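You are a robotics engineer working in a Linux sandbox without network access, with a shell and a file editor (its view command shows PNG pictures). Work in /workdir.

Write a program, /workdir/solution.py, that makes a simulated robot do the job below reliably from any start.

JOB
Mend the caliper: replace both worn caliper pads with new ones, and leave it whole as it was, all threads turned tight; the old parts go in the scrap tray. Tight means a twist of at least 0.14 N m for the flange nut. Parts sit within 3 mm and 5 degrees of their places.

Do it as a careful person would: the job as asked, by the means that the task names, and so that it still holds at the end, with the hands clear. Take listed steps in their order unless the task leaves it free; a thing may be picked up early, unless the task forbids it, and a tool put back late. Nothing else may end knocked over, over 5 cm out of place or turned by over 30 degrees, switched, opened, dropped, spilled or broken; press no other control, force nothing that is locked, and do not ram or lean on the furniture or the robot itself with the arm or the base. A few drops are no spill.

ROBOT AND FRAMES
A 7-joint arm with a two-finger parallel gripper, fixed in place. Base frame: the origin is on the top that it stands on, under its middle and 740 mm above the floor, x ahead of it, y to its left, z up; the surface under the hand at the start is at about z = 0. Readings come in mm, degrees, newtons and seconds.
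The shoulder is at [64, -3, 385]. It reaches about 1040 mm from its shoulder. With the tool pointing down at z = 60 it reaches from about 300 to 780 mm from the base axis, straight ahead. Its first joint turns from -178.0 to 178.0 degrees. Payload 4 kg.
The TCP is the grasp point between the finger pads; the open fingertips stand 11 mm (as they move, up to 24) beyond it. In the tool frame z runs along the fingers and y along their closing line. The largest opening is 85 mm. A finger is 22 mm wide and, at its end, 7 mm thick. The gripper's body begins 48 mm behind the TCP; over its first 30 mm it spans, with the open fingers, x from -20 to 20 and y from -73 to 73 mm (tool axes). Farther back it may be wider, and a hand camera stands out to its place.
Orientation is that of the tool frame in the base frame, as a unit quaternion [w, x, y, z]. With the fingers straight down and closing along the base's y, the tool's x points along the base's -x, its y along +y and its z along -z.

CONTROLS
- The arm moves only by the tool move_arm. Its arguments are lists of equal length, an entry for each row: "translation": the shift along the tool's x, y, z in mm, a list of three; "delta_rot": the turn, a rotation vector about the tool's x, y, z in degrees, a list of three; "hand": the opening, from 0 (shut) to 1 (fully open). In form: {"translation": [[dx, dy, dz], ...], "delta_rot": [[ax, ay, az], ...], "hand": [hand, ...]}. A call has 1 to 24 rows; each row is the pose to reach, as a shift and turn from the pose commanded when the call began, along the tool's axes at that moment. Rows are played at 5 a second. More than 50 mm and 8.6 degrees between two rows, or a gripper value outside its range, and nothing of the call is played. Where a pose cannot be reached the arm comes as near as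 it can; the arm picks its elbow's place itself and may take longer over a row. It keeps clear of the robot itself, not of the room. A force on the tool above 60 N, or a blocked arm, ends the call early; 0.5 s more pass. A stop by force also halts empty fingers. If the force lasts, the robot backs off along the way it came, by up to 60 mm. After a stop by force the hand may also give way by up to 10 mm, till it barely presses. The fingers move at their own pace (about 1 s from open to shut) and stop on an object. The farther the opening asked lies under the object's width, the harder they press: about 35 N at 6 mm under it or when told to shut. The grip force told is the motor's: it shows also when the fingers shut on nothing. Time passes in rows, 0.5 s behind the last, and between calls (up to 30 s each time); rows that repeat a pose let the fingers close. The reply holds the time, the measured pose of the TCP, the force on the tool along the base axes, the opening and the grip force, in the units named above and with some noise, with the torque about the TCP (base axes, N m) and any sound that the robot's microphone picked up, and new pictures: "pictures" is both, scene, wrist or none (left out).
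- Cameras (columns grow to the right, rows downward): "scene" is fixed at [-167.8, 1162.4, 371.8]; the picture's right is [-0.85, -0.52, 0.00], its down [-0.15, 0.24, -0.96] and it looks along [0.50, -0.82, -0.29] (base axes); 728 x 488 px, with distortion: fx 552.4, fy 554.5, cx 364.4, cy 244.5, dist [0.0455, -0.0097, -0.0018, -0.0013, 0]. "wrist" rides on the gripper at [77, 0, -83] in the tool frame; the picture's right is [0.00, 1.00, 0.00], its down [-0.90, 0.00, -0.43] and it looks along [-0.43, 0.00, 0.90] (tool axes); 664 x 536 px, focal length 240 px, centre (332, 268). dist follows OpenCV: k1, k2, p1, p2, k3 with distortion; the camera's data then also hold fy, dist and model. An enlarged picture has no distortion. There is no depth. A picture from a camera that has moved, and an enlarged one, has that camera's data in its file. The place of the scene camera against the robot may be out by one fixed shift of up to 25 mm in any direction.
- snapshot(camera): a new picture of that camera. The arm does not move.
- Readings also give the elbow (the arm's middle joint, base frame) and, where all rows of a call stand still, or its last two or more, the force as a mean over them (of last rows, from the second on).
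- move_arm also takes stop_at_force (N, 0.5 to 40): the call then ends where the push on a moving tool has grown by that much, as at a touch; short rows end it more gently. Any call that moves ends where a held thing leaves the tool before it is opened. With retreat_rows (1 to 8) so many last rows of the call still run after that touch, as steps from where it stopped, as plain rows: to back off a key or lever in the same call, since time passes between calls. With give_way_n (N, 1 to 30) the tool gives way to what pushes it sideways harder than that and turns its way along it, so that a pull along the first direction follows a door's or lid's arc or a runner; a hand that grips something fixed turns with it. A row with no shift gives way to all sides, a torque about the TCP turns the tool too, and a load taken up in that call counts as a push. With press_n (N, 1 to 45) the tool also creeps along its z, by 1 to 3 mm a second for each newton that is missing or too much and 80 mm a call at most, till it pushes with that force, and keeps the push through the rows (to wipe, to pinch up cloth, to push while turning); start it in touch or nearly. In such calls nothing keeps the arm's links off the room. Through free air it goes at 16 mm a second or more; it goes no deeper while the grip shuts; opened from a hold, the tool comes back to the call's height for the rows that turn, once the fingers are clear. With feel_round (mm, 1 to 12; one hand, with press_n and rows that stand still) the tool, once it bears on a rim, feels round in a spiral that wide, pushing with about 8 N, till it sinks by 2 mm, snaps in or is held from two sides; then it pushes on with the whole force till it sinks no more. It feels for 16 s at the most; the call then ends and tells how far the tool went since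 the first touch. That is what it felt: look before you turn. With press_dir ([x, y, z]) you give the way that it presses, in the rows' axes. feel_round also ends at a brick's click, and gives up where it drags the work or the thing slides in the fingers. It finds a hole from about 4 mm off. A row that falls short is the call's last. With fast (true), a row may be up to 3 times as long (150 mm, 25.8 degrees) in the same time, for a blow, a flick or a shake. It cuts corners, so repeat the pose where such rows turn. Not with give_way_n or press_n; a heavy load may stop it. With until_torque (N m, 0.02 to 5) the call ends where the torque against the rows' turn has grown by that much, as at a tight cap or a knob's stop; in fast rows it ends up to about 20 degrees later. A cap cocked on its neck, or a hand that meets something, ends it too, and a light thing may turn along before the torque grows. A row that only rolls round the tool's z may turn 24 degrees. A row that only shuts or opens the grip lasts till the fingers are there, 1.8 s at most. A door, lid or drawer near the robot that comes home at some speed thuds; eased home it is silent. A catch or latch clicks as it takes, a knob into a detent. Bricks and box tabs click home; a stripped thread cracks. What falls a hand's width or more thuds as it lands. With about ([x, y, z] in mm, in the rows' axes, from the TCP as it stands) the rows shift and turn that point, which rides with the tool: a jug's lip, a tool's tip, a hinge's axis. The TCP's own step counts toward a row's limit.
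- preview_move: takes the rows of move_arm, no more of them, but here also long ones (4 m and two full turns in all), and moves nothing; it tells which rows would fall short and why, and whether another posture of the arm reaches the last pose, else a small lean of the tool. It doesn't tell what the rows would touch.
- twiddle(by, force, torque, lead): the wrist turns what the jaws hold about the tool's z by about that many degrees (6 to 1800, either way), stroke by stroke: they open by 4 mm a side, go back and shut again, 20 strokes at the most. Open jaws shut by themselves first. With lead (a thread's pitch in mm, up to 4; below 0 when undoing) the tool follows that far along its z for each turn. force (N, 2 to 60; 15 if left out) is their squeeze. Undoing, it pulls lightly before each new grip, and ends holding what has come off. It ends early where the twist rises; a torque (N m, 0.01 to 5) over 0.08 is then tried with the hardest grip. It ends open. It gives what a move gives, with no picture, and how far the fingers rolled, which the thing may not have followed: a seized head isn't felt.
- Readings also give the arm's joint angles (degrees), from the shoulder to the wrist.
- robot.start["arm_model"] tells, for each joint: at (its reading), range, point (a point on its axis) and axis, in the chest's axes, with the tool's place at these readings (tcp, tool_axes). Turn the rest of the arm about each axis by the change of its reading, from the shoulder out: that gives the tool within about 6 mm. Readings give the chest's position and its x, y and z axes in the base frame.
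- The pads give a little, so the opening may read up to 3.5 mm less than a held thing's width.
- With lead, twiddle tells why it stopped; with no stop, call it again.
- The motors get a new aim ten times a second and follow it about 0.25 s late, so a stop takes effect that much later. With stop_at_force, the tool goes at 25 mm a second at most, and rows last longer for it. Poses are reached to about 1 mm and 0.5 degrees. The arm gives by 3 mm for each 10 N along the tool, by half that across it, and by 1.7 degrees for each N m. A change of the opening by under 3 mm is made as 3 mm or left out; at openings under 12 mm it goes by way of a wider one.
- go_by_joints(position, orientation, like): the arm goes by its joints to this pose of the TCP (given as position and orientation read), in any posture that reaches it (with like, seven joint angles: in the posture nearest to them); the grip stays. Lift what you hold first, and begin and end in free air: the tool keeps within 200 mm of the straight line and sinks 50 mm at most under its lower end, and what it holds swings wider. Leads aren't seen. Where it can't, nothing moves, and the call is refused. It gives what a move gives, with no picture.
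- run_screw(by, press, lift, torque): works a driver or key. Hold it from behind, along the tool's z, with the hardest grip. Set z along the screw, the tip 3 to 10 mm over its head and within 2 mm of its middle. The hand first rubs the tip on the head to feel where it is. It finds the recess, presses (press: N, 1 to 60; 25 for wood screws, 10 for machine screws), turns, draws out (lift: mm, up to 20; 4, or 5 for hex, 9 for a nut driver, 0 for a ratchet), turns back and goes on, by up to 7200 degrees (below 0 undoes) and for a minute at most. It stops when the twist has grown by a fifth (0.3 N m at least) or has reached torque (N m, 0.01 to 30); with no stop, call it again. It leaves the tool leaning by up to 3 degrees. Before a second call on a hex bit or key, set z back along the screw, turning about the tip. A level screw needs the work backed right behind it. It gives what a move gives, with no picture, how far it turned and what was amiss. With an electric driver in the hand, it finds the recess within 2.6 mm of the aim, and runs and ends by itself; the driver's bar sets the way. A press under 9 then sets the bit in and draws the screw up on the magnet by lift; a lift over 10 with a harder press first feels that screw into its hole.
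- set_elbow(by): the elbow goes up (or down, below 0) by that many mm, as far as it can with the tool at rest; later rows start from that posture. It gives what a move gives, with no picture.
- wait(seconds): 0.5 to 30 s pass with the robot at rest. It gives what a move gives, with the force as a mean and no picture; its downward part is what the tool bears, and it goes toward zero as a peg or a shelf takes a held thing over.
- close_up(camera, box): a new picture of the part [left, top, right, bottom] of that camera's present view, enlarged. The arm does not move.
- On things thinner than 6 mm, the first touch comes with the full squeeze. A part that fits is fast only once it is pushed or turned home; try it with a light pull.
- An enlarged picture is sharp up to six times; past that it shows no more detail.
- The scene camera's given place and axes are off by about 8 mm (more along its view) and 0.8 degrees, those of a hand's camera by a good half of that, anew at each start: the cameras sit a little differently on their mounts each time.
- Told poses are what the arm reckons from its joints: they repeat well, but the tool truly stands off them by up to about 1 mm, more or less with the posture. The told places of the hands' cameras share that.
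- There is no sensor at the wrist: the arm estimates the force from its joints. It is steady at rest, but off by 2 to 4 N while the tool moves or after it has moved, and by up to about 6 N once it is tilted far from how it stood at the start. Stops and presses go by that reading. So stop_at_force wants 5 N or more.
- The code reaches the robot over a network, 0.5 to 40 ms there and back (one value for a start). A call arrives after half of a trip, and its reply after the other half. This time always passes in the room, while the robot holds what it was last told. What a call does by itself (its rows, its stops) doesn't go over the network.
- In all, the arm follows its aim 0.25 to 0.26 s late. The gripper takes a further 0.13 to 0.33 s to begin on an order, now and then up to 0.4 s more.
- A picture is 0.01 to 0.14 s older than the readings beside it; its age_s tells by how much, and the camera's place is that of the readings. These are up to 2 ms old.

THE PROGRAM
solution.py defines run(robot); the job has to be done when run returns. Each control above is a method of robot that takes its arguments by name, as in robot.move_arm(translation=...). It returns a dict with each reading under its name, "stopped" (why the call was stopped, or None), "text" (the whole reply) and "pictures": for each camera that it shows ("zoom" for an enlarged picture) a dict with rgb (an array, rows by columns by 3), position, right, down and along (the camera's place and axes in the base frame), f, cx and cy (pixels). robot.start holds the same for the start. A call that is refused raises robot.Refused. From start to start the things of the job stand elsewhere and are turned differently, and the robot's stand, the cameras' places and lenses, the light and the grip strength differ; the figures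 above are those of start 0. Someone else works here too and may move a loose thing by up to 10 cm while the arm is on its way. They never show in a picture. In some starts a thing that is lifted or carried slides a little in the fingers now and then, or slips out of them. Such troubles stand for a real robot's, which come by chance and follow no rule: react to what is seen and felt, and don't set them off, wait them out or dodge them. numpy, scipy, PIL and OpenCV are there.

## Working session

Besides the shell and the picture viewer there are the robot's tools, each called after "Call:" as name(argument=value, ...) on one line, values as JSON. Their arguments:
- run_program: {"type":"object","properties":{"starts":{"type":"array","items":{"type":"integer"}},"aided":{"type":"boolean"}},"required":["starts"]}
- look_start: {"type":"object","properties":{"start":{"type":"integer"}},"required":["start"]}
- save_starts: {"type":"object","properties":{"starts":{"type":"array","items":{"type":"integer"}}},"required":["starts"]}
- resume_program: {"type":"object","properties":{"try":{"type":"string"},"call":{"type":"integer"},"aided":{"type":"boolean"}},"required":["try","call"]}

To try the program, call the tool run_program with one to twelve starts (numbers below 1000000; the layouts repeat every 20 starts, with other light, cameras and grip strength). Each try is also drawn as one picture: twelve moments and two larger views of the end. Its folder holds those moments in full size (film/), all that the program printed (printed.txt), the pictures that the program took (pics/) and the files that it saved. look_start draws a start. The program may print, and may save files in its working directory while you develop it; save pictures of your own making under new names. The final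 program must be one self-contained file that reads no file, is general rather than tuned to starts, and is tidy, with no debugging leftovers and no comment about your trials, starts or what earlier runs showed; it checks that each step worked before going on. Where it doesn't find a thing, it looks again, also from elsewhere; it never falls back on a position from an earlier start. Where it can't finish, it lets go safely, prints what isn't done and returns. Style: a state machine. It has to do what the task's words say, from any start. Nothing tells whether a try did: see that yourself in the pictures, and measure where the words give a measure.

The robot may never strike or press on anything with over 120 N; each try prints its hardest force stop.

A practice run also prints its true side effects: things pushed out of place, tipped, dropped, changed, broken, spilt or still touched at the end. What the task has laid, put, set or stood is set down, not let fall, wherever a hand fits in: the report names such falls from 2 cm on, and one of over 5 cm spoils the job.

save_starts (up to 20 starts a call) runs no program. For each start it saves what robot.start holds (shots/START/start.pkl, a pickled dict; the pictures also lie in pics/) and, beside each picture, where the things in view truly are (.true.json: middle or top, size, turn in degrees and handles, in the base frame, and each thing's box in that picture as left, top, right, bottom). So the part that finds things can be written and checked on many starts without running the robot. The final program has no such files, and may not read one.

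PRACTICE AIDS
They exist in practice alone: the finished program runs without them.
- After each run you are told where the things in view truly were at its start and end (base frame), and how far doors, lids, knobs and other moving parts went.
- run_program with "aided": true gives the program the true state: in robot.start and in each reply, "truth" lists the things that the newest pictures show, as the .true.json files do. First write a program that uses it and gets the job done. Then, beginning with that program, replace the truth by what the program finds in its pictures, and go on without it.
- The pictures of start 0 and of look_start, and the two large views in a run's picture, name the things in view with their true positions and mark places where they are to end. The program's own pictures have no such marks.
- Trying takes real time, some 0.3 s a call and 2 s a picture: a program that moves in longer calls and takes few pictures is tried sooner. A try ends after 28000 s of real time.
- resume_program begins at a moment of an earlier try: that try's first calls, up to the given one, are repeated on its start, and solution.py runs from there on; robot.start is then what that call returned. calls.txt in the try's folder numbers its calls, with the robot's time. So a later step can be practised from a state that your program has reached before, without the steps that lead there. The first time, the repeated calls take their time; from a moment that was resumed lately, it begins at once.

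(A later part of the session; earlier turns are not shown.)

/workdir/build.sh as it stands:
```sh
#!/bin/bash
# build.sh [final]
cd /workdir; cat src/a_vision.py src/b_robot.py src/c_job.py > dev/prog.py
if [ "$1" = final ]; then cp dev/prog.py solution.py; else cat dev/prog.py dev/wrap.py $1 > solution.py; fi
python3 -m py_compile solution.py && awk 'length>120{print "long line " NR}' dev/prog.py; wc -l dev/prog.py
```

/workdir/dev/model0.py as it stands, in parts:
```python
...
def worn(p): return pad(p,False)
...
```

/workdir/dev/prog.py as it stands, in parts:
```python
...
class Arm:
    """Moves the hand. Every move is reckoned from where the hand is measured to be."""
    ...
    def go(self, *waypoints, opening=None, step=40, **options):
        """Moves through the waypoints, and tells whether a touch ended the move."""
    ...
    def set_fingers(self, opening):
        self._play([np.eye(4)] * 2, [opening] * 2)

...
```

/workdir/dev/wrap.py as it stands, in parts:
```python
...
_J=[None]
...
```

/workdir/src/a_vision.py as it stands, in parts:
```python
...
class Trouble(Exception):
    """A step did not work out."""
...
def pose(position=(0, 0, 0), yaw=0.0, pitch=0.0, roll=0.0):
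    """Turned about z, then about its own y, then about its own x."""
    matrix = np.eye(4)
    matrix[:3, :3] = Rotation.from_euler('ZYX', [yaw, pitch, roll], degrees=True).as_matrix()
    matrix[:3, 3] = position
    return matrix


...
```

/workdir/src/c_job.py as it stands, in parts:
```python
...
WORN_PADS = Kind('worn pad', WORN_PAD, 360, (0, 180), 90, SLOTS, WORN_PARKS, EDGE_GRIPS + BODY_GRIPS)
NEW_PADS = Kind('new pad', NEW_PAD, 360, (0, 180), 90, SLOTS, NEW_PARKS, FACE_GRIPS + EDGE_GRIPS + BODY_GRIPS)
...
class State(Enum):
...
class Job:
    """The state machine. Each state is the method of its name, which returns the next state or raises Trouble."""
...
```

Call:
run_program(starts=[133,128], aided=true)

```text
start 133: the program ran to its end; ended at 732 s after 338 calls; force stops 0; side effects: none; picture: runs/052_start133/film.png
truly, at the start (base frame, mm): pad retainer middle [225.0, 430.0, 92.0], turned -90.0 degrees; new caliper pad middle [185.0, 200.0, 45.0], turned -90.0 degrees; new caliper pad middle [260.0, 200.0, 45.0], turned -90.0 degrees; flange nut middle [225.0, 500.0, 104.0], turned -90.0 degrees; flange nut middle [225.0, 360.0, 104.0], turned -90.0 degrees; worn caliper pad middle [206.0, 430.0, 73.0], turned -90.0 degrees; worn caliper pad middle [244.0, 430.0, 73.0], turned 90.0 degrees; scrap top [225.0, 680.0, 16.0], turned -90.0 degrees; brake caliper middle [225.0, 430.0, 63.0], turned -90.0 degrees; caliper board middle [255.0, 430.0, 13.0], turned -90.0 degrees; caliper leaflet middle [520.0, 430.0, 133.0], turned -89.0 degrees
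truly, at the end (base frame, mm): pad retainer middle [345.0, 453.0, 19.0], turned -90.0 degrees; new caliper pad middle [240.0, 430.0, 73.0], turned 90.0 degrees; new caliper pad middle [261.0, 200.0, 45.0], turned -90.0 degrees; flange nut middle [337.0, 280.0, 18.0], turned 30.0 degrees; flange nut middle [338.0, 331.0, 18.0], turned 30.0 degrees; worn caliper pad middle [226.0, 721.0, 20.0], turned 180.0 degrees; worn caliper pad middle [225.0, 648.0, 20.0], turned 0.0 degrees; scrap top [225.0, 680.0, 16.0], turned -90.0 degrees; brake caliper middle [225.0, 430.0, 63.0], turned -90.0 degrees; caliper board middle [255.0, 430.0, 13.0], turned -90.0 degrees; caliper leaflet middle [520.0, 430.0, 133.0], turned -89.0 degrees; scrap tray middle [225.0, 680.0, 27.0], turned -90.0 degrees
PARK: INJECTED
PARK: INJECTED
clock 732.0

start 128: the program ran to its end; ended at 640 s after 297 calls; force stops 0; side effects: none; picture: runs/052_start128/film.png
truly, at the start (base frame, mm): pad retainer middle [275.0, 530.0, 92.0], turned -90.0 degrees; new caliper pad middle [236.0, 300.0, 45.0], turned -90.0 degrees; new caliper pad middle [311.0, 300.0, 45.0], turned -90.0 degrees; flange nut middle [275.0, 600.0, 104.0], turned -90.0 degrees; flange nut middle [275.0, 460.0, 104.0], turned -90.0 degrees; worn caliper pad middle [256.0, 530.0, 73.0], turned -90.0 degrees; worn caliper pad middle [294.0, 530.0, 73.0], turned 90.0 degrees; scrap top [275.0, 780.0, 16.0], turned -90.0 degrees; brake caliper middle [275.0, 530.0, 63.0], turned -90.0 degrees
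truly, at the end (base frame, mm): pad retainer middle [395.0, 551.0, 19.0], turned -90.0 degrees; new caliper pad middle [260.0, 530.0, 73.0], turned -90.0 degrees; new caliper pad middle [311.0, 300.0, 45.0], turned -90.0 degrees; flange nut middle [388.0, 380.0, 18.0], turned 30.0 degrees; flange nut middle [388.0, 430.0, 18.0], turned 30.0 degrees; worn caliper pad middle [276.0, 820.0, 20.0], turned 179.0 degrees; worn caliper pad middle [276.0, 747.0, 20.0], turned 0.0 degrees; scrap top [275.0, 780.0, 16.0], turned -90.0 degrees; brake caliper middle [275.0, 530.0, 63.0], turned -90.0 degrees; caliper board middle [305.0, 530.0, 13.0], turned -90.0 degrees; scrap tray middle [275.0, 780.0, 27.0], turned -90.0 degrees; caliper leaflet middle [580.0, 530.0, 133.0], turned -90.0 degrees
PARK: INJECTED
PARK: INJECTED
clock 640.3
```

```bash
cd /workdir; cat > dev/x10.py <<'E'
_pull=Arm.pull; _seen=set()
def _drop(self,height):
    job=_J[0]; part=job.part
    rng=np.random.default_rng(int(abs(self.reading['clock'])*10))
    if id(part) in _seen or part.kind not in (NEW_PADS,WORN_PADS) or (part.kind is WORN_PADS and part is job.worn[0]): return _pull(self,height)
    _seen.add(id(part))
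    h=rng.uniform(18,35) if part.kind is NEW_PADS else rng.uniform(48,58); _pull(self,h)
    d=rng.uniform(-8,8,2); a=rng.uniform(-12,12)
    t=pose((*d,0))@self.hand; t[:3,:3]=pose(yaw=a)[:3,:3]@t[:3,:3]; self.go(t)
    self.set_fingers(self.gap+8); self.set_fingers(0)
    raise Trouble(f'INJECTED drop of {part.kind.name} from {h:.0f} {d.round()} {a:.0f}')
Arm.pull=_drop
def _stop(self):
    if all(map(self.fitted,self.new)) and not self.grip or self.troubles>14: return State.DONE
    return _choose(self)
_choose=Job.choose; Job.choose=_stop
E
./build.sh dev/x10.py
```

```text
1396 dev/prog.py
```

Call:
run_program(starts=[140,141,143,144,148,153], aided=true)

```text
start 140: the program ran to its end; ended at 843 s after 430 calls; force stops 0; side effects: none; picture: runs/053_start140/film.png
truly, at the start (base frame, mm): pad retainer middle [275.0, 480.0, 92.0], turned -90.0 degrees; new caliper pad middle [235.0, 250.0, 45.0], turned -90.0 degrees; new caliper pad middle [310.0, 250.0, 45.0], turned -90.0 degrees; flange nut middle [275.0, 550.0, 104.0], turned -90.0 degrees; flange nut middle [275.0, 410.0, 104.0], turned -90.0 degrees; worn caliper pad middle [256.0, 480.0, 73.0], turned -90.0 degrees; worn caliper pad middle [294.0, 480.0, 73.0], turned 90.0 degrees; scrap top [275.0, 730.0, 16.0], turned -90.0 degrees; caliper leaflet middle [567.0, 472.0, 133.0], turned -90.0 degrees; brake caliper middle [275.0, 480.0, 63.0], turned -90.0 degrees; caliper board middle [305.0, 480.0, 13.0], turned -90.0 degrees
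truly, at the end (base frame, mm): pad retainer middle [395.0, 502.0, 19.0], turned -90.0 degrees; new caliper pad middle [260.0, 480.0, 73.0], turned -90.0 degrees; new caliper pad middle [350.0, 252.0, 23.0], turned -90.0 degrees; flange nut middle [387.0, 330.0, 18.0], turned 30.0 degrees; flange nut middle [388.0, 380.0, 18.0], turned 30.0 degrees; worn caliper pad middle [275.0, 769.0, 20.0], turned -180.0 degrees; worn caliper pad middle [275.0, 698.0, 20.0], turned -180.0 degrees; scrap top [275.0, 730.0, 16.0], turned -90.0 degrees; brake caliper middle [275.0, 480.0, 63.0], turned -90.0 degrees; caliper board middle [305.0, 480.0, 13.0], turned -90.0 degrees; blue shorts middle [295.0, -24.0, 33.0], its own corners (two of the hem, then the upper outer ends) [[287.0, -76.0, 1.0], [404.0, -71.0, 1.0], [418.0, 37.0, 3.0], [269.0, 64.0, 3.0]], the middle of its top edge [374.0, -7.0, 1.0], 18% lying open; caliper leaflet middle [567.0, 472.0, 133.0], turned -90.0 degrees
SCRAP: INJECTED drop of worn pad from 50 [-2.  0.] -9
INSTALL: INJECTED drop of new pad from 24 [-1. -4.] -1
INSTALL: INJECTED drop of new pad from 33 [-2.  2.] -4
INSTALL: the fingers missed the new pad
INSTALL: the fingers missed the new pad
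INSTALL: the fingers missed the new pad
INSTALL: the fingers missed the new pad
INSTALL: the fingers missed the new pad
INSTALL: the fingers missed the new pad
INSTALL: the fingers missed the new pad
INSTALL: the fingers missed the new pad
INSTALL: the fingers missed the new pad
INSTALL: the fingers missed the new pad
INSTALL: the fingers missed the new pad
INSTALL: the fingers missed the new pad
clock 843.1

start 141: the program ran to its end; ended at 584 s after 299 calls; force stops 0; side effects: none; picture: runs/053_start141/film.png
truly, at the start (base frame, mm): pad retainer middle [275.0, 430.0, 92.0], turned -90.0 degrees; new caliper pad middle [236.0, 200.0, 45.0], turned -90.0 degrees; new caliper pad middle [311.0, 200.0, 45.0], turned -90.0 degrees; flange nut middle [275.0, 500.0, 104.0], turned -90.0 degrees; flange nut middle [275.0, 360.0, 104.0], turned -90.0 degrees; worn caliper pad middle [256.0, 430.0, 73.0], turned -90.0 degrees; worn caliper pad middle [294.0, 430.0, 73.0], turned 90.0 degrees; scrap top [275.0, 680.0, 16.0], turned -90.0 degrees; brake caliper middle [275.0, 430.0, 63.0], turned -90.0 degrees; caliper board middle [305.0, 430.0, 13.0], turned -90.0 degrees
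truly, at the end (base frame, mm): pad retainer middle [396.0, 452.0, 19.0], turned -90.0 degrees; new caliper pad middle [236.0, 200.0, 45.0], turned -90.0 degrees; new caliper pad middle [311.0, 200.0, 45.0], turned -90.0 degrees; flange nut middle [388.0, 280.0, 18.0], turned 30.0 degrees; flange nut middle [388.0, 330.0, 18.0], turned 30.0 degrees; worn caliper pad middle [275.0, 722.0, 20.0], turned 179.0 degrees; worn caliper pad middle [293.0, 428.0, 99.0], turned 90.0 degrees; scrap top [275.0, 680.0, 16.0], turned -90.0 degrees; brake caliper middle [275.0, 430.0, 63.0], turned -90.0 degrees; scrap tray middle [275.0, 680.0, 27.0], turned -90.0 degrees; caliper board middle [305.0, 430.0, 13.0], turned -90.0 degrees; caliper leaflet middle [568.0, 364.0, 133.0], turned -90.0 degrees
SCRAP: INJECTED drop of worn pad from 57 [-1. -1.] 2
PARK: there is no way to take the worn pad where it is to go
PARK: there is no way to take the worn pad where it is to go
PARK: there is no way to take the worn pad where it is to go
PARK: there is no way to take the worn pad where it is to go
PARK: there is no way to take the worn pad where it is to go
PARK: there is no way to take the worn pad where it is to go
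PARK: there is no way to take the worn pad where it is to go
PARK: there is no way to take the worn pad where it is to go
PARK: there is no way to take the worn pad where it is to go
PARK: there is no way to take the worn pad where it is to go
PARK: there is no way to take the worn pad where it is to go
PARK: there is no way to take the worn pad where it is to go
PARK: there is no way to take the worn pad where it is to go
PARK: there is no way to take the worn pad where it is to go
clock 584.0

start 143: the program ran to its end; ended at 661 s after 313 calls; force stops 0; side effects: none; picture: runs/053_start143/film.png
truly, at the start (base frame, mm): pad retainer middle [225.0, 480.0, 92.0], turned -90.0 degrees; new caliper pad middle [185.0, 250.0, 45.0], turned -90.0 degrees; new caliper pad middle [260.0, 250.0, 45.0], turned -90.0 degrees; flange nut middle [225.0, 550.0, 104.0], turned -90.0 degrees; flange nut middle [225.0, 410.0, 104.0], turned -90.0 degrees; worn caliper pad middle [206.0, 480.0, 73.0], turned -90.0 degrees; worn caliper pad middle [244.0, 480.0, 73.0], turned 90.0 degrees; scrap top [225.0, 730.0, 16.0], turned -90.0 degrees; caliper leaflet middle [520.0, 526.0, 133.0], turned -93.0 degrees
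truly, at the end (base frame, mm): pad retainer middle [345.0, 502.0, 19.0], turned -91.0 degrees; new caliper pad middle [240.0, 481.0, 73.0], turned 90.0 degrees; new caliper pad middle [210.0, 480.0, 73.0], turned -90.0 degrees; flange nut middle [336.0, 330.0, 18.0], turned 30.0 degrees; flange nut middle [336.0, 380.0, 18.0], turned 30.0 degrees; worn caliper pad middle [225.0, 773.0, 20.0], turned 180.0 degrees; worn caliper pad middle [225.0, 697.0, 20.0], turned -180.0 degrees; scrap top [225.0, 730.0, 16.0], turned -90.0 degrees; brake caliper middle [225.0, 480.0, 63.0], turned -90.0 degrees; caliper board middle [255.0, 480.0, 13.0], turned -90.0 degrees; caliper leaflet middle [520.0, 526.0, 133.0], turned -93.0 degrees; scrap tray middle [225.0, 730.0, 27.0], turned -90.0 degrees
SCRAP: INJECTED drop of worn pad from 53 [-4. -3.] -9
INSTALL: INJECTED drop of new pad from 21 [ 5. -8.] 9
INSTALL: INJECTED drop of new pad from 19 [-2. -4.] 4
clock 660.8

start 144: the program ran to its end; ended at 652 s after 307 calls; force stops 0; side effects: none; picture: runs/053_start144/film.png
truly, at the start (base frame, mm): pad retainer middle [225.0, 530.0, 92.0], turned -90.0 degrees; new caliper pad middle [185.0, 300.0, 45.0], turned -90.0 degrees; new caliper pad middle [260.0, 300.0, 45.0], turned -90.0 degrees; flange nut middle [225.0, 600.0, 104.0], turned -90.0 degrees; flange nut middle [225.0, 460.0, 104.0], turned -90.0 degrees; worn caliper pad middle [206.0, 530.0, 73.0], turned -90.0 degrees; worn caliper pad middle [244.0, 530.0, 73.0], turned 90.0 degrees; scrap top [225.0, 780.0, 16.0], turned -90.0 degrees; blue shorts middle [245.0, 26.0, 33.0], its own corners (two of the hem, then the upper outer ends) [[237.0, -26.0, 1.0], [354.0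, -21.0, 1.0], [368.0, 87.0, 3.0], [219.0, 114.0, 3.0]], the middle of its top edge [324.0, 43.0, 1.0], 18% lying open
truly, at the end (base frame, mm): pad retainer middle [345.0, 552.0, 19.0], turned -90.0 degrees; new caliper pad middle [158.0, 294.0, 30.0], turned -89.0 degrees; new caliper pad middle [256.0, 299.0, 59.0], turned -79.0 degrees; flange nut middle [337.0, 381.0, 18.0], turned 30.0 degrees; flange nut middle [337.0, 430.0, 18.0], turned 30.0 degrees; worn caliper pad middle [224.0, 818.0, 20.0], turned 180.0 degrees; worn caliper pad middle [225.0, 747.0, 20.0], turned 180.0 degrees; scrap top [225.0, 780.0, 16.0], turned -90.0 degrees; brake caliper middle [225.0, 530.0, 63.0], turned -90.0 degrees; caliper board middle [255.0, 530.0, 13.0], turned -90.0 degrees; blue shorts middle [245.0, 26.0, 33.0], its own corners (two of the hem, then the upper outer ends) [[237.0, -26.0, 1.0], [354.0, -21.0, 1.0], [368.0, 87.0, 3.0], [219.0, 114.0, 3.0]], the middle of its top edge [324.0, 43.0, 1.0], 18% lying open; caliper leaflet middle [529.0, 534.0, 133.0], turned -89.0 degrees
SCRAP: INJECTED drop of worn pad from 51 [-1. -1.] 7
INSTALL: INJECTED drop of new pad from 29 [ 4. -5.] -7
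PARK: there is no way to take the new pad where it is to go
PARK: there is no way to take the new pad where it is to go
PARK: there is no way to take the new pad where it is to go
PARK: there is no way to take the new pad where it is to go
PARK: there is no way to take the new pad where it is to go
PARK: there is no way to take the new pad where it is to go
PARK: there is no way to take the new pad where it is to go
PARK: there is no way to take the new pad where it is to go
PARK: there is no way to take the new pad where it is to go
PARK: there is no way to take the new pad where it is to go
PARK: there is no way to take the new pad where it is to go
PARK: there is no way to take the new pad where it is to go
INSTALL: INJECTED drop of new pad from 24 [-4. -2.] 11
clock 651.9

start 148: the program ran to its end; ended at 558 s after 291 calls; force stops 0; side effects: none; picture: runs/053_start148/film.png
truly, at the start (base frame, mm): pad retainer middle [275.0, 530.0, 92.0], turned -90.0 degrees; new caliper pad middle [235.0, 300.0, 45.0], turned -90.0 degrees; new caliper pad middle [310.0, 300.0, 45.0], turned -90.0 degrees; flange nut middle [275.0, 600.0, 104.0], turned -90.0 degrees; flange nut middle [275.0, 460.0, 104.0], turned -90.0 degrees; worn caliper pad middle [256.0, 530.0, 73.0], turned -90.0 degrees; worn caliper pad middle [294.0, 530.0, 73.0], turned 90.0 degrees; scrap top [275.0, 780.0, 16.0], turned -90.0 degrees; brake caliper middle [275.0, 530.0, 63.0], turned -90.0 degrees; caliper board middle [305.0, 530.0, 13.0], turned -90.0 degrees
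truly, at the end (base frame, mm): pad retainer middle [395.0, 552.0, 19.0], turned -90.0 degrees; new caliper pad middle [235.0, 300.0, 45.0], turned -90.0 degrees; new caliper pad middle [310.0, 300.0, 45.0], turned -90.0 degrees; flange nut middle [387.0, 381.0, 18.0], turned 30.0 degrees; flange nut middle [388.0, 431.0, 18.0], turned 30.0 degrees; worn caliper pad middle [275.0, 821.0, 20.0], turned -180.0 degrees; worn caliper pad middle [288.0, 526.0, 94.0], turned 98.0 degrees; scrap top [275.0, 780.0, 16.0], turned -90.0 degrees; brake caliper middle [275.0, 530.0, 63.0], turned -90.0 degrees; scrap tray middle [275.0, 780.0, 27.0], turned -90.0 degrees; caliper board middle [305.0, 530.0, 13.0], turned -90.0 degrees; caliper leaflet middle [579.0, 530.0, 133.0], turned -90.0 degrees
SCRAP: INJECTED drop of worn pad from 50 [-6. -2.] 6
PARK: there is no way to take the worn pad where it is to go
PARK: there is no way to take the worn pad where it is to go
PARK: there is no way to take the worn pad where it is to go
PARK: there is no way to take the worn pad where it is to go
PARK: there is no way to take the worn pad where it is to go
PARK: there is no way to take the worn pad where it is to go
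PARK: there is no way to take the worn pad where it is to go
PARK: there is no way to take the worn pad where it is to go
PARK: there is no way to take the worn pad where it is to go
PARK: there is no way to take the worn pad where it is to go
PARK: there is no way to take the worn pad where it is to go
PARK: there is no way to take the worn pad where it is to go
PARK: there is no way to take the worn pad where it is to go
PARK: there is no way to take the worn pad where it is to go
clock 558.1

start 153: the program ran to its end; ended at 702 s after 338 calls; force stops 0; side effects: none; picture: runs/053_start153/film.png
truly, at the start (base frame, mm): pad retainer middle [225.0, 430.0, 92.0], turned -90.0 degrees; new caliper pad middle [186.0, 200.0, 45.0], turned -90.0 degrees; new caliper pad middle [261.0, 200.0, 45.0], turned -90.0 degrees; flange nut middle [225.0, 500.0, 104.0], turned -90.0 degrees; flange nut middle [225.0, 360.0, 104.0], turned -90.0 degrees; worn caliper pad middle [206.0, 430.0, 73.0], turned -90.0 degrees; worn caliper pad middle [244.0, 430.0, 73.0], turned 90.0 degrees; scrap top [225.0, 680.0, 16.0], turned -90.0 degrees; brake caliper middle [225.0, 430.0, 63.0], turned -90.0 degrees; caliper board middle [255.0, 430.0, 13.0], turned -90.0 degrees
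truly, at the end (base frame, mm): pad retainer middle [345.0, 452.0, 19.0], turned -90.0 degrees; new caliper pad middle [240.0, 430.0, 73.0], turned 90.0 degrees; new caliper pad middle [231.0, 194.0, 30.0], turned -89.0 degrees; flange nut middle [337.0, 281.0, 18.0], turned 30.0 degrees; flange nut middle [349.0, 326.0, 18.0], turned 42.0 degrees; worn caliper pad middle [226.0, 720.0, 20.0], turned 180.0 degrees; worn caliper pad middle [225.0, 649.0, 20.0], turned 0.0 degrees; scrap top [225.0, 680.0, 16.0], turned -90.0 degrees; blue shorts middle [245.0, -74.0, 33.0], its own corners (two of the hem, then the upper outer ends) [[237.0, -126.0, 1.0], [354.0, -121.0, 1.0], [368.0, -13.0, 3.0], [219.0, 14.0, 3.0]], the middle of its top edge [324.0, -58.0, 1.0], 18% lying open; brake caliper middle [225.0, 430.0, 63.0], turned -90.0 degrees; caliper board middle [255.0, 430.0, 13.0], turned -90.0 degrees; caliper leaflet middle [520.0, 429.0, 133.0], turned -89.0 degrees
PARK: stopped in row 5: the held thing left the tool; the commanded pose is now the measured one
SCRAP: INJECTED drop of worn pad from 51 [3. 4.] -4
INSTALL: INJECTED drop of new pad from 34 [-2.  0.] -10
INSTALL: INJECTED drop of new pad from 20 [ 6. -2.] -10
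INSTALL: stopped in row 4: the held thing left the tool; the commanded pose is now the measured one
PARK: there is no way to take the new pad where it is to go
PARK: there is no way to take the new pad where it is to go
PARK: there is no way to take the new pad where it is to go
PARK: there is no way to take the new pad where it is to go
PARK: there is no way to take the new pad where it is to go
PARK: there is no way to take the new pad where it is to go
PARK: there is no way to take the new pad where it is to go
PARK: there is no way to take the new pad where it is to go
PARK: there is no way to take the new pad where it is to go
PARK: there is no way to take the new pad where it is to go
clock 701.5
```

```bash
cd /workdir; ls; wc -l src/*; cat build.sh; cat src/a_vision.py
```

```text
__pycache__
build.sh
dev
lg.sh
pics
runs
shots
sm.sh
solution.py
src
start0
  511 src/a_vision.py
  210 src/b_robot.py
  675 src/c_job.py
 1396 total
#!/bin/bash
# build.sh [final]
cd /workdir; cat src/a_vision.py src/b_robot.py src/c_job.py > dev/prog.py
if [ "$1" = final ]; then cp dev/prog.py solution.py; else cat dev/prog.py dev/wrap.py $1 > solution.py; fi
python3 -m py_compile solution.py && awk 'length>120{print "long line " NR}' dev/prog.py; wc -l dev/prog.py
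"""Mends the brake caliper: nuts off, retainer off, worn pads to the scrap tray, new pads in, all back and tight.

Things are found by their colours and outlines in the hand camera's pictures, and measured by fitting their shapes
to the edges there. Lengths are in mm and angles in degrees. A pose is a 4 x 4 matrix in the base frame. The hand's
frame is the tool's turned over: its fingers point along -z and close along y, and the camera rides on its -x side.
"""
from contextlib import suppress
from enum import Enum, auto
from functools import lru_cache
from itertools import islice
from operator import itemgetter
from typing import NamedTuple

import cv2
import numpy as np
from numpy.linalg import inv, norm
from scipy.ndimage import maximum_filter
from scipy.signal import correlate
from scipy.spatial import ConvexHull
from scipy.spatial.transform import Rotation


class Trouble(Exception):
    """A step did not work out."""


class NoWay(Trouble):
    """A part can't be brought where it is to go with any grip, or with the one that it is held in."""


# ---------------------------------------------------------------------------------------------------------- poses

def pose(position=(0, 0, 0), yaw=0.0, pitch=0.0, roll=0.0):
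    """Turned about z, then about its own y, then about its own x."""
    matrix = np.eye(4)
    matrix[:3, :3] = Rotation.from_euler('ZYX', [yaw, pitch, roll], degrees=True).as_matrix()
    matrix[:3, 3] = position
    return matrix


def nudge(twist):
    """The pose of a shift and a small turn, given as a rotation vector."""
    matrix = pose(twist[:3])
    matrix[:3, :3] = Rotation.from_rotvec(twist[3:], degrees=True).as_matrix()
    return matrix


def apply(matrix, points):
    return np.asarray(points, float) @ matrix[:3, :3].T + matrix[:3, 3]


def raised(place, height):
    return pose((0, 0, height)) @ place


def yaw_of(place):
    return np.degrees(np.arctan2(place[1, 0], place[0, 0]))


def lean(place, other=np.eye(4)):
    """The angle between the z axes of two poses."""
    return np.degrees(np.arccos(np.clip(place[:3, 2] @ other[:3, 2], -1, 1)))


def apart(place, other):
    return norm(place[:3, 3] - other[:3, 3])


def wrap(angle, period=360):
    return (angle + period / 2) % period - period / 2


# --------------------------------------------------------------------------------------------------------- shapes

def prism(outline, low, high, axis=2):
    """The corners of an outline that is drawn out along an axis."""
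    return np.vstack([np.insert(np.array(outline, float), axis, end, axis=1) for end in (low, high)])


def oblong(left, right, near, far, chamfer=0.0):
    return [(x + i * chamfer * k, y + j * chamfer * (1 - k))
            for x, i in ((left, 1), (right, -1)) for y, j in ((near, 1), (far, -1)) for k in (0, 1)]


def polygon(radius, sides=24, centre=(0, 0)):
    angles = np.arange(sides) * 2 * np.pi / sides
    return np.column_stack([np.cos(angles), np.sin(angles)]) * radius + centre


class Solid:
    """A convex piece with points along its edges and on its faces. One without a colour is only in the way."""

    def __init__(self, corners, colour=None, spacing=2.0):
        self.corners, self.colour = np.array(corners, float), colour
        hull = ConvexHull(self.corners)
        self.planes = np.unique(hull.equations.round(6), axis=0)
        normals, scatter = hull.equations[:, :3], np.random.default_rng(0)
        edges, faces = [], []
        for i, triangle in enumerate(self.corners[hull.simplices]):
            for k, j in enumerate(hull.neighbors[i]):
                if j > i and normals[i] @ normals[j] < 0.9999:
                    a, b = np.delete(triangle, k, axis=0)
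                    count = int(np.ceil(norm(b - a) / spacing))
                    edges += [[a + (b - a) * (n + 0.5) / count, (b - a) / norm(b - a), normals[i], normals[j]]
                              for n in range(count)]
            area = norm(np.cross(triangle[1] - triangle[0], triangle[2] - triangle[0])) / 2
            shares = scatter.dirichlet([1, 1, 1], int(area / (1.5 * spacing) ** 2 + scatter.random()))
            faces += [[point, normals[i]] for point in shares @ triangle]
        self.edges, self.faces = np.reshape(edges, (-1, 4, 3)), np.reshape(faces, (-1, 2, 3))

    def distance(self, points):
        """Roughly how far outside the points are."""
        return (points @ self.planes[:, :3].T + self.planes[:, 3]).max(axis=1)

    def hides(self, points, eye, margin):
        """Which of the points lie behind this piece, as seen from the eye."""
        height = points @ self.planes[:, :3].T + self.planes[:, 3] - margin
        rate = (eye - points) @ self.planes[:, :3].T
        crossing = -height / np.where(np.abs(rate) < 1e-9, 1e-9, rate)
        enter = np.where(rate <= -1e-9, crossing, 0).max(axis=1).clip(0)
        leave = np.where(rate > -1e-9, crossing, 1).min(axis=1).clip(None, 1)
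        return enter < leave


class Shape:
    """The pieces of a thing. A bore through the first piece is given by its rim: (x, y, z, radius)."""

    def __init__(self, *solids, bores=()):
        self.solids = solids
        self.corners = np.vstack([solid.corners for solid in solids])
        self.skin = np.vstack([points[:, 0] for solid in solids for points in (solid.edges, solid.faces)])
        self.middle = (self.corners.min(axis=0) + self.corners.max(axis=0)) / 2
        self.edges, self.edge_colours = self._outer('edges', bores)
        self.faces, self.face_colours = self._outer('faces', bores)
        for x, y, z, radius in bores:
            rim = [[(x + radius * c, y + radius * s, z), (-s, c, 0), (0, 0, 1), (-c, -s, 0)] for c, s in polygon(1)]
            self.edges = np.vstack([self.edges, rim])
            self.edge_colours = np.append(self.edge_colours, [solids[0].colour] * len(rim))

    def _outer(self, kind, bores):
        """The edge or face points that no other piece covers, with their colours."""
        kept, colours = [], []
        for solid in self.solids:
            samples = getattr(solid, kind)
            keep = np.full(len(samples), solid.colour is not None)
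            for other in self.solids:
                if other is not solid:
                    keep &= other.distance(samples[:, 0]) > 0.05
            for x, y, _, radius in bores:
                keep &= norm(samples[:, 0, :2] - (x, y), axis=1) > radius + 0.5
            kept.append(samples[keep])
            colours += [solid.colour] * keep.sum()
        return np.vstack(kept), np.array(colours)

    def distance(self, points):
        return np.min([solid.distance(points) for solid in self.solids], axis=0)


# The caliper's frame lies on the board under its middle: y along the studs, x toward the bleed nipple.
BOARD_TOP, TRAY_FLOOR = 12.0, 4.0
STUD_Y, THREAD_TRAVEL, THREAD_PITCH = 70.0, 9.0, 1.5
SLOT_X, SLOT_Z, RETAINER_Z, NUT_Z = 20.4, 28.0, 79.0, 87.0
NUT_FLATS, RETAINER_WIDTH, TAB_WIDTH, PAD_THICKNESS, PAD_HEIGHT = 17.0, 22.0, 28.0, 5.0, 44.0


def caliper_shape():
    solids = [Solid(prism(oblong(-59.8, 59.8, -99.8, 99.8), 0, 9.3), 'blue', 3),
              Solid(prism(oblong(-5.8, 5.8, -46.7, 46.7), 30, 69.4), 'grey'),
              Solid(prism(polygon(5, 6, (32, -42)), 70, 93))]
    for s in (-1, 1):
        wall = [(23.2, 9), (23.2, 69.6), (24.8, 74), (38.1, 74), (44, 65.8), (44, 9)]
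        end = [(57.5, 9), (57.5, 73.9), (80, 73.9), (86, 65.8), (86, 9)]
        stud = (0, s * STUD_Y)
        solids += [Solid(prism(np.multiply(wall, (s, 1)), -56.6, 56.6, axis=1), 'grey', 3),
                   Solid(prism(np.multiply(end, (s, 1)), -35.6, 35.6, axis=0), 'grey', 3),
                   Solid(prism(oblong(-16.7, 16.7, s * 49.4, s * 55.8), 30, 73.5), 'grey'),
                   Solid(prism(polygon(10.1, 24, stud), 70, RETAINER_Z), 'grey'),
                   Solid([*prism(polygon(4.9, 16, stud), 75, 101), *prism(polygon(4.1, 16, stud), 76, 101.8)], 'grey')]
        solids += [Solid(prism(polygon(23, 12, (y, 44)), s * 40, s * 58, axis=0), spacing=6) for y in (-26, 26)]
    return Shape(*solids)


def pad_shape(colour, lining):
    """The frame lies in the middle of the backing's lower edge, with the lining toward +x."""
    return Shape(Solid(prism(oblong(-55, 55, 0, 44, 3.9), -2.5, 2.5, axis=0), colour),
                 Solid(prism(oblong(-14, 14, 35, 66, 3), -2.5, 2.5, axis=0), colour),
                 Solid(prism(oblong(-48, 48, 1, 43, 3), 0, 2.5 + lining, axis=0), 'grey'))


def tray_shape():
    """The frame lies under the tray's middle."""
    walls = [oblong(s * 82, s * 85, -82, 82) for s in (-1, 1)] + [oblong(-77, 77, s * 87, s * 90) for s in (-1, 1)]
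    return Shape(Solid(prism(oblong(-84, 84, -89, 89, 6), 0, TRAY_FLOOR), 'red', 5),
                 *[Solid(prism(wall, 1, 30), 'red', 5) for wall in walls])


CALIPER, TRAY = caliper_shape(), tray_shape()
NEW_PAD, WORN_PAD = pad_shape('green', 11), pad_shape('rust', 3)
STAND = Shape(*[Solid(prism(oblong(x, x + 5, -40, 40), 0, 14), spacing=10) for x in (-8.5, 14.5)])
RETAINER = Shape(Solid(prism(oblong(-11.1, 11.1, -83, 83, 5.1), 1, 8), 'yellow'),
                 Solid(prism(oblong(-13, 13, -42, 42), -6, -1), spacing=6),
                 bores=[(0, s * STUD_Y, 8, 5.2) for s in (-1, 1)])
NUT = Shape(Solid(prism(polygon(9.8, 6), 0.5, 10.8), 'steel', 1.2), Solid(prism(polygon(10.8), 0, 1.7), 'steel', 1.5),
            bores=[(0, 0, 10.8, 5.2)])
FINGER = Shape(*[Solid(prism(oblong(-11, 11, 0, 37, 2.5), low, high, axis=1), 'grey', 1)
                 for low, high in ((0, 1.45), (1.6, 6.7))])


def tip_depth(gap):
    """How far the fingertips stand beyond the TCP; they swing on links."""
    return np.sqrt(57.15 ** 2 - (gap / 2 - 5.8) ** 2) - 32.85


@lru_cache(maxsize=None)
def hand_shape(gap):
    """The room that the fingers, their links, the body and the camera take up."""
    side, tip = gap / 2, -tip_depth(gap)
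    solids = [Solid(prism(oblong(-38, 38, -42, 42, 14), 74, 220), spacing=8),
              Solid(prism(oblong(-20, 20, -30, 30), 48, 80), spacing=8)]
    for s in (-1, 1):
        finger = [(side + 3, tip + 8), (side + 13, tip + 8), (side + 26, tip + 36), (side + 3, tip + 40)]
        links = [(side + 2, tip + 34), (side + 20, tip + 30), (52 + side / 2, 50), (52 + side / 2, 78), (4, 62)]
        solids += [Solid(prism(oblong(-11, 11, s * (side - 1), s * (side + 7)), tip, tip + 37), spacing=3),
                   Solid(prism(np.multiply(finger, (s, 1)), -9, 9, axis=0), spacing=4),
                   Solid(prism(np.multiply(links, (s, 1)), -20, 20, axis=0), spacing=6)]
    return Shape(*solids)


CAMERA_HOUSING = Shape(Solid(prism(oblong(-105, -35, -25, 25), 70, 125), spacing=8))
BOARD = Shape(Solid(prism(oblong(-110, 170, -360, 360), -100, 0), spacing=100),
              Solid(prism(oblong(-900, 900, -900, 900), -100, -BOARD_TOP), spacing=300))
LEAFLET = Shape(Solid(prism([(192, -12), (325, 260), (400, -12)], -210, 210, axis=1), spacing=50))


# ------------------------------------------------------------------------------------------------------- pictures

# Each colour is a stretch in the plane of log(red / green) and log(blue / green): its two ends and its breadth.
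COLOURS = {
    'grey': ((-0.03, 0.04), (0.01, -0.03), 0.06),
    'steel': ((-0.05, 0.06), (0.02, -0.06), 0.06),
    'blue': ((-0.06, 0.08), (-0.25, 0.30), 0.06),
    'wood': ((0.06, -0.12), (0.12, -0.23), 0.06),
    'rust': ((0.19, -0.18), (0.24, -0.29), 0.07),
    'red': ((0.33, -0.02), (0.80, -0.03), 0.10),
    'green': ((-0.21, -0.21), (-0.56, -0.23), 0.14),
    'yellow': ((0.00, -0.46), (0.18, -1.20), 0.14),
}
SHINY = ('rust', 'yellow')


def likeness(rgb, colour):
    """How well white-balanced pixels match a colour, from 0 to 1."""
    first, last, breadth = (np.array(entry) for entry in COLOURS[colour])
    tint = np.log((rgb[..., ::2] + 8) / (rgb[..., 1:2] + 8)) - first
    share = (tint @ (last - first) / norm(last - first) ** 2).clip(0, 1)
    return 1 / (1 + (norm(tint - share[..., None] * (last - first), axis=-1) / breadth) ** 4)


def likenesses(rgb, colours):
    """The same with a colour for each row of pixels. Shiny things also pass where glare has bleached them."""
    match = np.zeros(rgb.shape[:-1])
    for colour in set(colours):
        pixels = rgb[colours == colour]
        glare = np.clip((pixels.max(axis=-1) - 230) / 25, 0, 0.8) * (colour in SHINY)
        match[colours == colour] = np.maximum(likeness(pixels, colour), glare)
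    return match


def camera_pose(picture):
    camera = pose(picture['position'])
    axes = np.column_stack([picture[axis] for axis in ('right', 'down', 'along')])
    camera[:3, :3] = Rotation.from_matrix(axes).as_matrix()
    return camera


class View:
    """A picture with its camera. Things in it are given as pairs of a shape and a pose."""

    def __init__(self, picture, camera, white, hand=None, gap=None):
        self.image = cv2.GaussianBlur(np.float32(picture['rgb'] * max(white) / white).clip(0, 255), (0, 0), 0.7)
        self.focal, self.centre = picture['f'], np.array([picture['cx'], picture['cy']]) - 0.5
        self.camera, self.hand, self.gap = camera, hand, gap

    def project(self, points):
        local = apply(inv(self.camera), points)
        return local[..., :2] / local[..., 2:].clip(1) * self.focal + self.centre

    def sample(self, pixels):
        grid = np.float32(pixels).reshape(len(pixels), -1, 2)
        found = cv2.remap(self.image, grid, None, cv2.INTER_LINEAR, borderMode=cv2.BORDER_REPLICATE)
        return found.reshape(pixels.shape[:-1] + (3,))

    def shows(self, points, others=(), own=None):
        """Which points are in the picture, and not behind the hand, other things or the thing they belong to."""
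        pixels = self.project(points)
        shown = ((pixels > 3) & (pixels < np.array(self.image.shape[1::-1]) - 4)).all(axis=1)
        screens = [(*thing, 0.3) for thing in others] + ([(*own, -0.05)] if own else [])
        if self.hand is not None and not (own and own[0] is FINGER):
            screens.append((hand_shape(round(self.gap)), self.hand, -0.4))
        for shape, place, margin in screens:
            local, eye = apply(inv(place), points), apply(inv(place), self.camera[:3, 3])
            for solid in shape.solids:
                shown[shown] = ~solid.hides(local[shown], eye, margin)
        return shown

    def faces(self, shape, place, others=()):
        """The points of a thing's faces that can be seen, with the colours that they should have."""
        points, normals = apply(place, shape.faces[:, 0]), shape.faces[:, 1] @ place[:3, :3].T
        sight = self.camera[:3, 3] - points
        keep = (normals * sight).sum(axis=1) > 0.15 * norm(sight, axis=1)
        keep[keep] = self.shows(points[keep], others, (shape, place))
        return points[keep], shape.face_colours[keep]


def likeliest_caliper(view):
    """The pose, of all within the arm's reach, at which the colours in a view are most like the whole caliper's."""
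    probes = {'blue': [(x, y, 9) for x in (-52, 52) for y in range(-90, 91, 20)],
              'grey': [(x, y, 72) for x in (-32, 32) for y in range(-75, 76, 15)],
              'yellow': [(0, y, NUT_Z) for y in range(-50, 51, 10)],
              'wood': [(x, y, 0) for x, y in polygon(1) * (105, 135)]}
    spots = np.mgrid[-700:701:8, -700:701:8, BOARD_TOP:BOARD_TOP + 1].reshape(3, -1).T
    spots = spots[(np.abs(norm(spots, axis=1) - 500) < 200) & view.shows(spots)]
    yaws = range(-90, 90, 10)
    scores = np.ones((len(yaws), len(spots)))
    for colour, points in probes.items():
        chart = cv2.blur(np.float32(likeness(view.image, colour)), (3, 3))
        for row, yaw in zip(scores, yaws):
            pixels = np.float32(view.project(spots[:, None] + apply(pose(yaw=yaw), points)))
            row *= cv2.remap(chart, pixels, None, cv2.INTER_NEAREST).mean(axis=1) + (0.5 if colour in SHINY else 0.1)
    turn, spot = np.unravel_index(scores.argmax(), scores.shape)
    return pose(spots[spot], yaws[turn])


def likely_places(view, shape, postures, frame):
    """Where a shape in one of some postures has its upper edges on a view's edges, round a frame: the best first."""
    pitch, colour = max(np.ptp(shape.corners, axis=0).max() / 55, 1.5), shape.solids[0].colour
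    grid = np.mgrid[-200:200:pitch, -420:420:pitch, :1][..., 0].transpose(1, 2, 0)
    shown = view.shows(apply(frame, grid.reshape(-1, 3))).reshape(grid.shape[:2])

    @lru_cache(maxsize=None)
    def edges_at(height):
        """The edges near the shape's colour, as seen on a level: complex numbers at twice their angle."""
        rgb = view.sample(view.project(apply(raised(frame, height), grid)))
        slopes = np.tensordot((1, 1j), np.gradient(np.log(rgb + 20), axis=(0, 1)), axes=1)
        near = cv2.dilate(likenesses(rgb, np.full(len(rgb), colour)), np.ones((5, 5)))
        edges = np.square(slopes).sum(axis=2) / (np.square(np.abs(slopes)).sum(axis=2) + 0.01)
        return np.complex64(edges * shown * (0.2 + 0.8 * near))

    best, owner = np.zeros(shown.shape), np.zeros(shown.shape, int)
    for index, posture in enumerate(postures):
        points = apply(posture, shape.edges[:, 0])
        tangent, first, second = (shape.edges[:, 1:] @ posture[:3, :3].T).transpose(1, 0, 2)
        upper, levels, score = (first[:, 2] > 0.9) != (second[:, 2] > 0.9), 4 * np.round(points[:, 2] / 4), 0
        for height in np.unique(levels[upper]):
            here, stencil = upper & (levels == height), np.zeros((91, 91), np.complex64)
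            cells = np.round(points[here, :2] / pitch).astype(int) + 45
            np.add.at(stencil, tuple(cells.T), -np.square(tangent[here, :2] @ (1, 1j)))
            score = score + correlate(edges_at(height), stencil, 'same', 'fft').real / upper.sum()
        owner[score > best], best = index, np.maximum(best, score)
    peaks = sorted(zip(*np.nonzero((best == maximum_filter(best, 7)) & (best > 0.15))), key=lambda cell: -best[cell])
    return [frame @ pose(grid[cell]) @ postures[owner[cell]] for cell in peaks]


# -------------------------------------------------------------------------------------------------------- fitting

class Trace:
    """The edges of a picture that lie within reach of the visible edges of a shape."""

    def __init__(self, view, shape, place, reach, others=()):
        points = apply(place, shape.edges[:, 0])
        tangent, first, second = (shape.edges[:, 1:] @ place[:3, :3].T).transpose(1, 0, 2)
        sight = view.camera[:3, 3] - points
        sight /= norm(sight, axis=1, keepdims=True)
        facing = np.stack([(first * sight).sum(axis=1), (second * sight).sum(axis=1)])
        outline = facing.min(axis=0) < 0.02
        keep = (facing.max(axis=0) > 0.06) & (outline | ((first * second).sum(axis=1) < 0.85))
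        keep &= np.abs((tangent * sight).sum(axis=1)) < 0.95
        keep[keep] = view.shows(points[keep], others, (shape, place))
        across = np.cross(tangent[keep], sight[keep])
        outward = np.copysign(1, (across * (first + second)[keep]).sum(axis=1, keepdims=True))
        self.points, self.outline = points[keep], outline[keep]
        self.across = across * outward / norm(across, axis=1, keepdims=True)
        self.offsets = self.strengths = self.pixel = np.zeros((0, 1))
        if keep.any():
            self._search(view, shape.edge_colours[keep], reach)

    def _search(self, view, colours, reach):
        """Finds the steps in colour across each edge point, and weighs them by the colours on their two sides."""
        pixels = view.project(self.points)
        stride = (view.project(self.points + 0.1 * self.across) - pixels) / 0.1
        self.pixel = 1 / norm(stride, axis=1, keepdims=True)
        rung, ladder = np.maximum(reach / 10, 0.7 * self.pixel), np.arange(-14, 15)
        rgb = view.sample(pixels[:, None] + (rung * ladder)[..., None] * stride[:, None])
        contrast = norm(rgb[:, 2:] - rgb[:, :-2], axis=2) / (norm(rgb[:, 2:] + rgb[:, :-2], axis=2) / 2 + 60)
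        before, here, after = contrast[:, 1:-3], contrast[:, 2:-2], contrast[:, 3:-1]
        peak = (here > before) & (here >= after)
        self.offsets = rung * (ladder[3:-3] + peak * (after - before) / np.maximum(2 * here - before - after, 1e-6) / 2)
        match = likenesses(rgb, colours)
        inside, outside = match[:, :-6], match[:, 6:]
        gate = np.where(self.outline[:, None], inside * (1 - 0.6 * outside), 0.4 * inside * outside)
        self.strengths = peak * gate * here ** 2 / (here ** 2 + 0.06 ** 2)

    def rates(self, frame):
        """How far each point moves across its edge for a twist that is given in this frame."""
        points, across = apply(inv(frame), self.points), self.across @ frame[:3, :3]
        return np.hstack([across, np.radians(np.cross(points, across))])

    def pull(self, moved, width):
        """Where the picture's edges draw each point once it has moved so far, and how strongly."""
        width = np.maximum(width, 0.7 * self.pixel)
        near = self.strengths * np.exp(-0.5 * ((self.offsets - moved[:, None]) / width) ** 2)
        total = near.sum(axis=1)
        return (near * self.offsets).sum(axis=1) / (total + 1e-9), total / (total + 0.15)


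def settle(terms, slack, so_far, reach):
    """The twist that brings traces, each with its rates, onto the edges; slack is how far it is likely to go."""
    stiffness, twist = 1 / np.square(slack), np.zeros(len(slack))
    for width in np.geomspace(reach / 2, reach / 5, 6):
        matrix, vector = np.diag(stiffness), -stiffness * so_far
        for trace, rates in terms:
            offsets, weights = trace.pull(rates @ twist, width)
            matrix += rates.T @ (rates * weights[:, None])
            vector += rates.T @ (weights * offsets)
        twist = np.linalg.solve(matrix, vector)
    return twist


# How far a thing is likely to be from a guess: along x, y and z, and about them.
LEVEL = (20, 20, 0.05, 0.02, 0.02, 20)
PERCHED = (10, 10, 8, 0.02, 0.02, 10)
LOOSE = (10, 10, 8, 15, 15, 10)
SEATED = (2.5, 2.5, 2.5, 0.5, 0.5, 1)
CLAMPED = (2, 2, 0.15, 0.02, 0.02, 0.5)
THREADED = (0.2, 0.2, 5, 0.02, 0.02, 20)
GRIPPED = (4, 0.3, 4, 0.4, 8, 0.4)
PINCHED = (1.2, 0.3, 4, 0.4, 3, 0.4)


def upright(shape, place):
    """A level frame in the middle of a thing, with y along it."""
    return pose(apply(place, shape.middle), yaw_of(place @ pose(yaw=90)) - 90)


def fit(shape, place, views, slack, reach, others=(), pivot=None):
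    """Moves a shape from a guess onto the edges in the views, about its middle or about a pivot."""
    pivot, so_far = upright(shape, place) if pivot is None else pivot, np.zeros(6)
    for stage in [r for r in (16, 8, 4, 4, 2, 2, 1, 1) if r <= reach]:
        traces = [Trace(view, shape, place, stage, others) for view in views]
        twist = settle([(trace, trace.rates(pivot)) for trace in traces], slack, so_far, stage)
        place, pivot = pivot @ nudge(twist) @ inv(pivot) @ place, pivot @ pose(twist[:3])
        so_far += twist
    return place


def agreement(shape, place, views, others=()):
    """How well the views show a thing at a pose, from 0 to 1: by its edges and by its colours."""
    edges, colours = [], []
    for view in views:
        trace = Trace(view, shape, place, 1, others)
        edges += list(trace.pull(np.zeros(len(trace.points)), 0.5)[1])
        points, wanted = view.faces(shape, place, others)
        if len(points):
            colours += list(likenesses(view.sample(view.project(points)), wanted))
    return np.sum(edges) / max(len(edges), 40) * np.sum(colours) / max(len(colours), 10)


def best_fit(shape, guesses, views, slack, reach, others=(), pivot=None):
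    """Fits from each guess, then hops on from the best while that gives a better one: its agreement and its pose."""
    strides = np.diag([2 * reach] * 3 + list(slack[3:]))[np.array(slack) >= 3]
    score, best = 0.0, guesses[0]
    for _ in range(6):
        places = [fit(shape, guess, views, slack, reach, others, pivot) for guess in guesses]
        scores = [agreement(shape, place, views, others) for place in places]
        if max(scores, default=0) <= 1.05 * score:
            break
        score, best = max(scores), places[np.argmax(scores)]
        frame = upright(shape, best) if pivot is None else pivot
        guesses = [frame @ nudge(way * stride) @ inv(frame) @ best for stride in strides for way in (-1, 1)]
    return score, best


def calibrate(views, finger_views, caliper):
    """Corrects the views' cameras till the caliper stands still in them and the fingers are where they must be.

    The unknowns are a twist of the camera on its mount, one of the caliper, and the arm's own error at each view.
    Returns the correction, as a pose in the frame of the camera as told, and the caliper's pose.
    """
    mount, so_far = np.eye(4), np.zeros(12 + 3 * len(views))
    for stage, reach in enumerate((16, 8, 8, 4, 4, 2, 2, 4, 2, 2, 1, 1, 1)):
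        with_fingers = stage > 6
        things, terms = [(CALIPER, caliper), (RETAINER, raised(caliper, RETAINER_Z))], []
        for view, own in zip(views, np.eye(len(views))):
            for thing, other in (things, things[::-1]):
                trace = Trace(view, *thing, reach, [other])
                rates = [-trace.rates(view.camera), trace.rates(caliper), np.kron(own, -trace.across)]
                terms.append((trace, np.hstack(rates)))
        for view in finger_views * with_fingers:
            for turn in (0, 180):
                finger = view.hand @ pose(yaw=turn) @ pose((0, view.gap / 2, -tip_depth(view.gap)))
                trace = Trace(view, FINGER, finger, reach)
                terms.append((trace, np.pad(-trace.rates(view.camera), ((0, 0), (0, len(so_far) - 6)))))
        slack = [6, 6, 6, 0.3, 0.3, 0.3, 20, 20, 1 if with_fingers else 0.02, 0.002, 0.002, 20] + [0.4] * 3 * len(views)
        twist = settle(terms, slack, so_far, reach)
        so_far += twist
        mount, caliper = mount @ nudge(twist[:6]), caliper @ nudge(twist[6:12])
        for view in views + finger_views:
            view.camera = view.camera @ nudge(twist[:6])
        for view, error in zip(views, twist[12:].reshape(-1, 3)):
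            view.camera = pose(error) @ view.camera
    return mount, caliper
```

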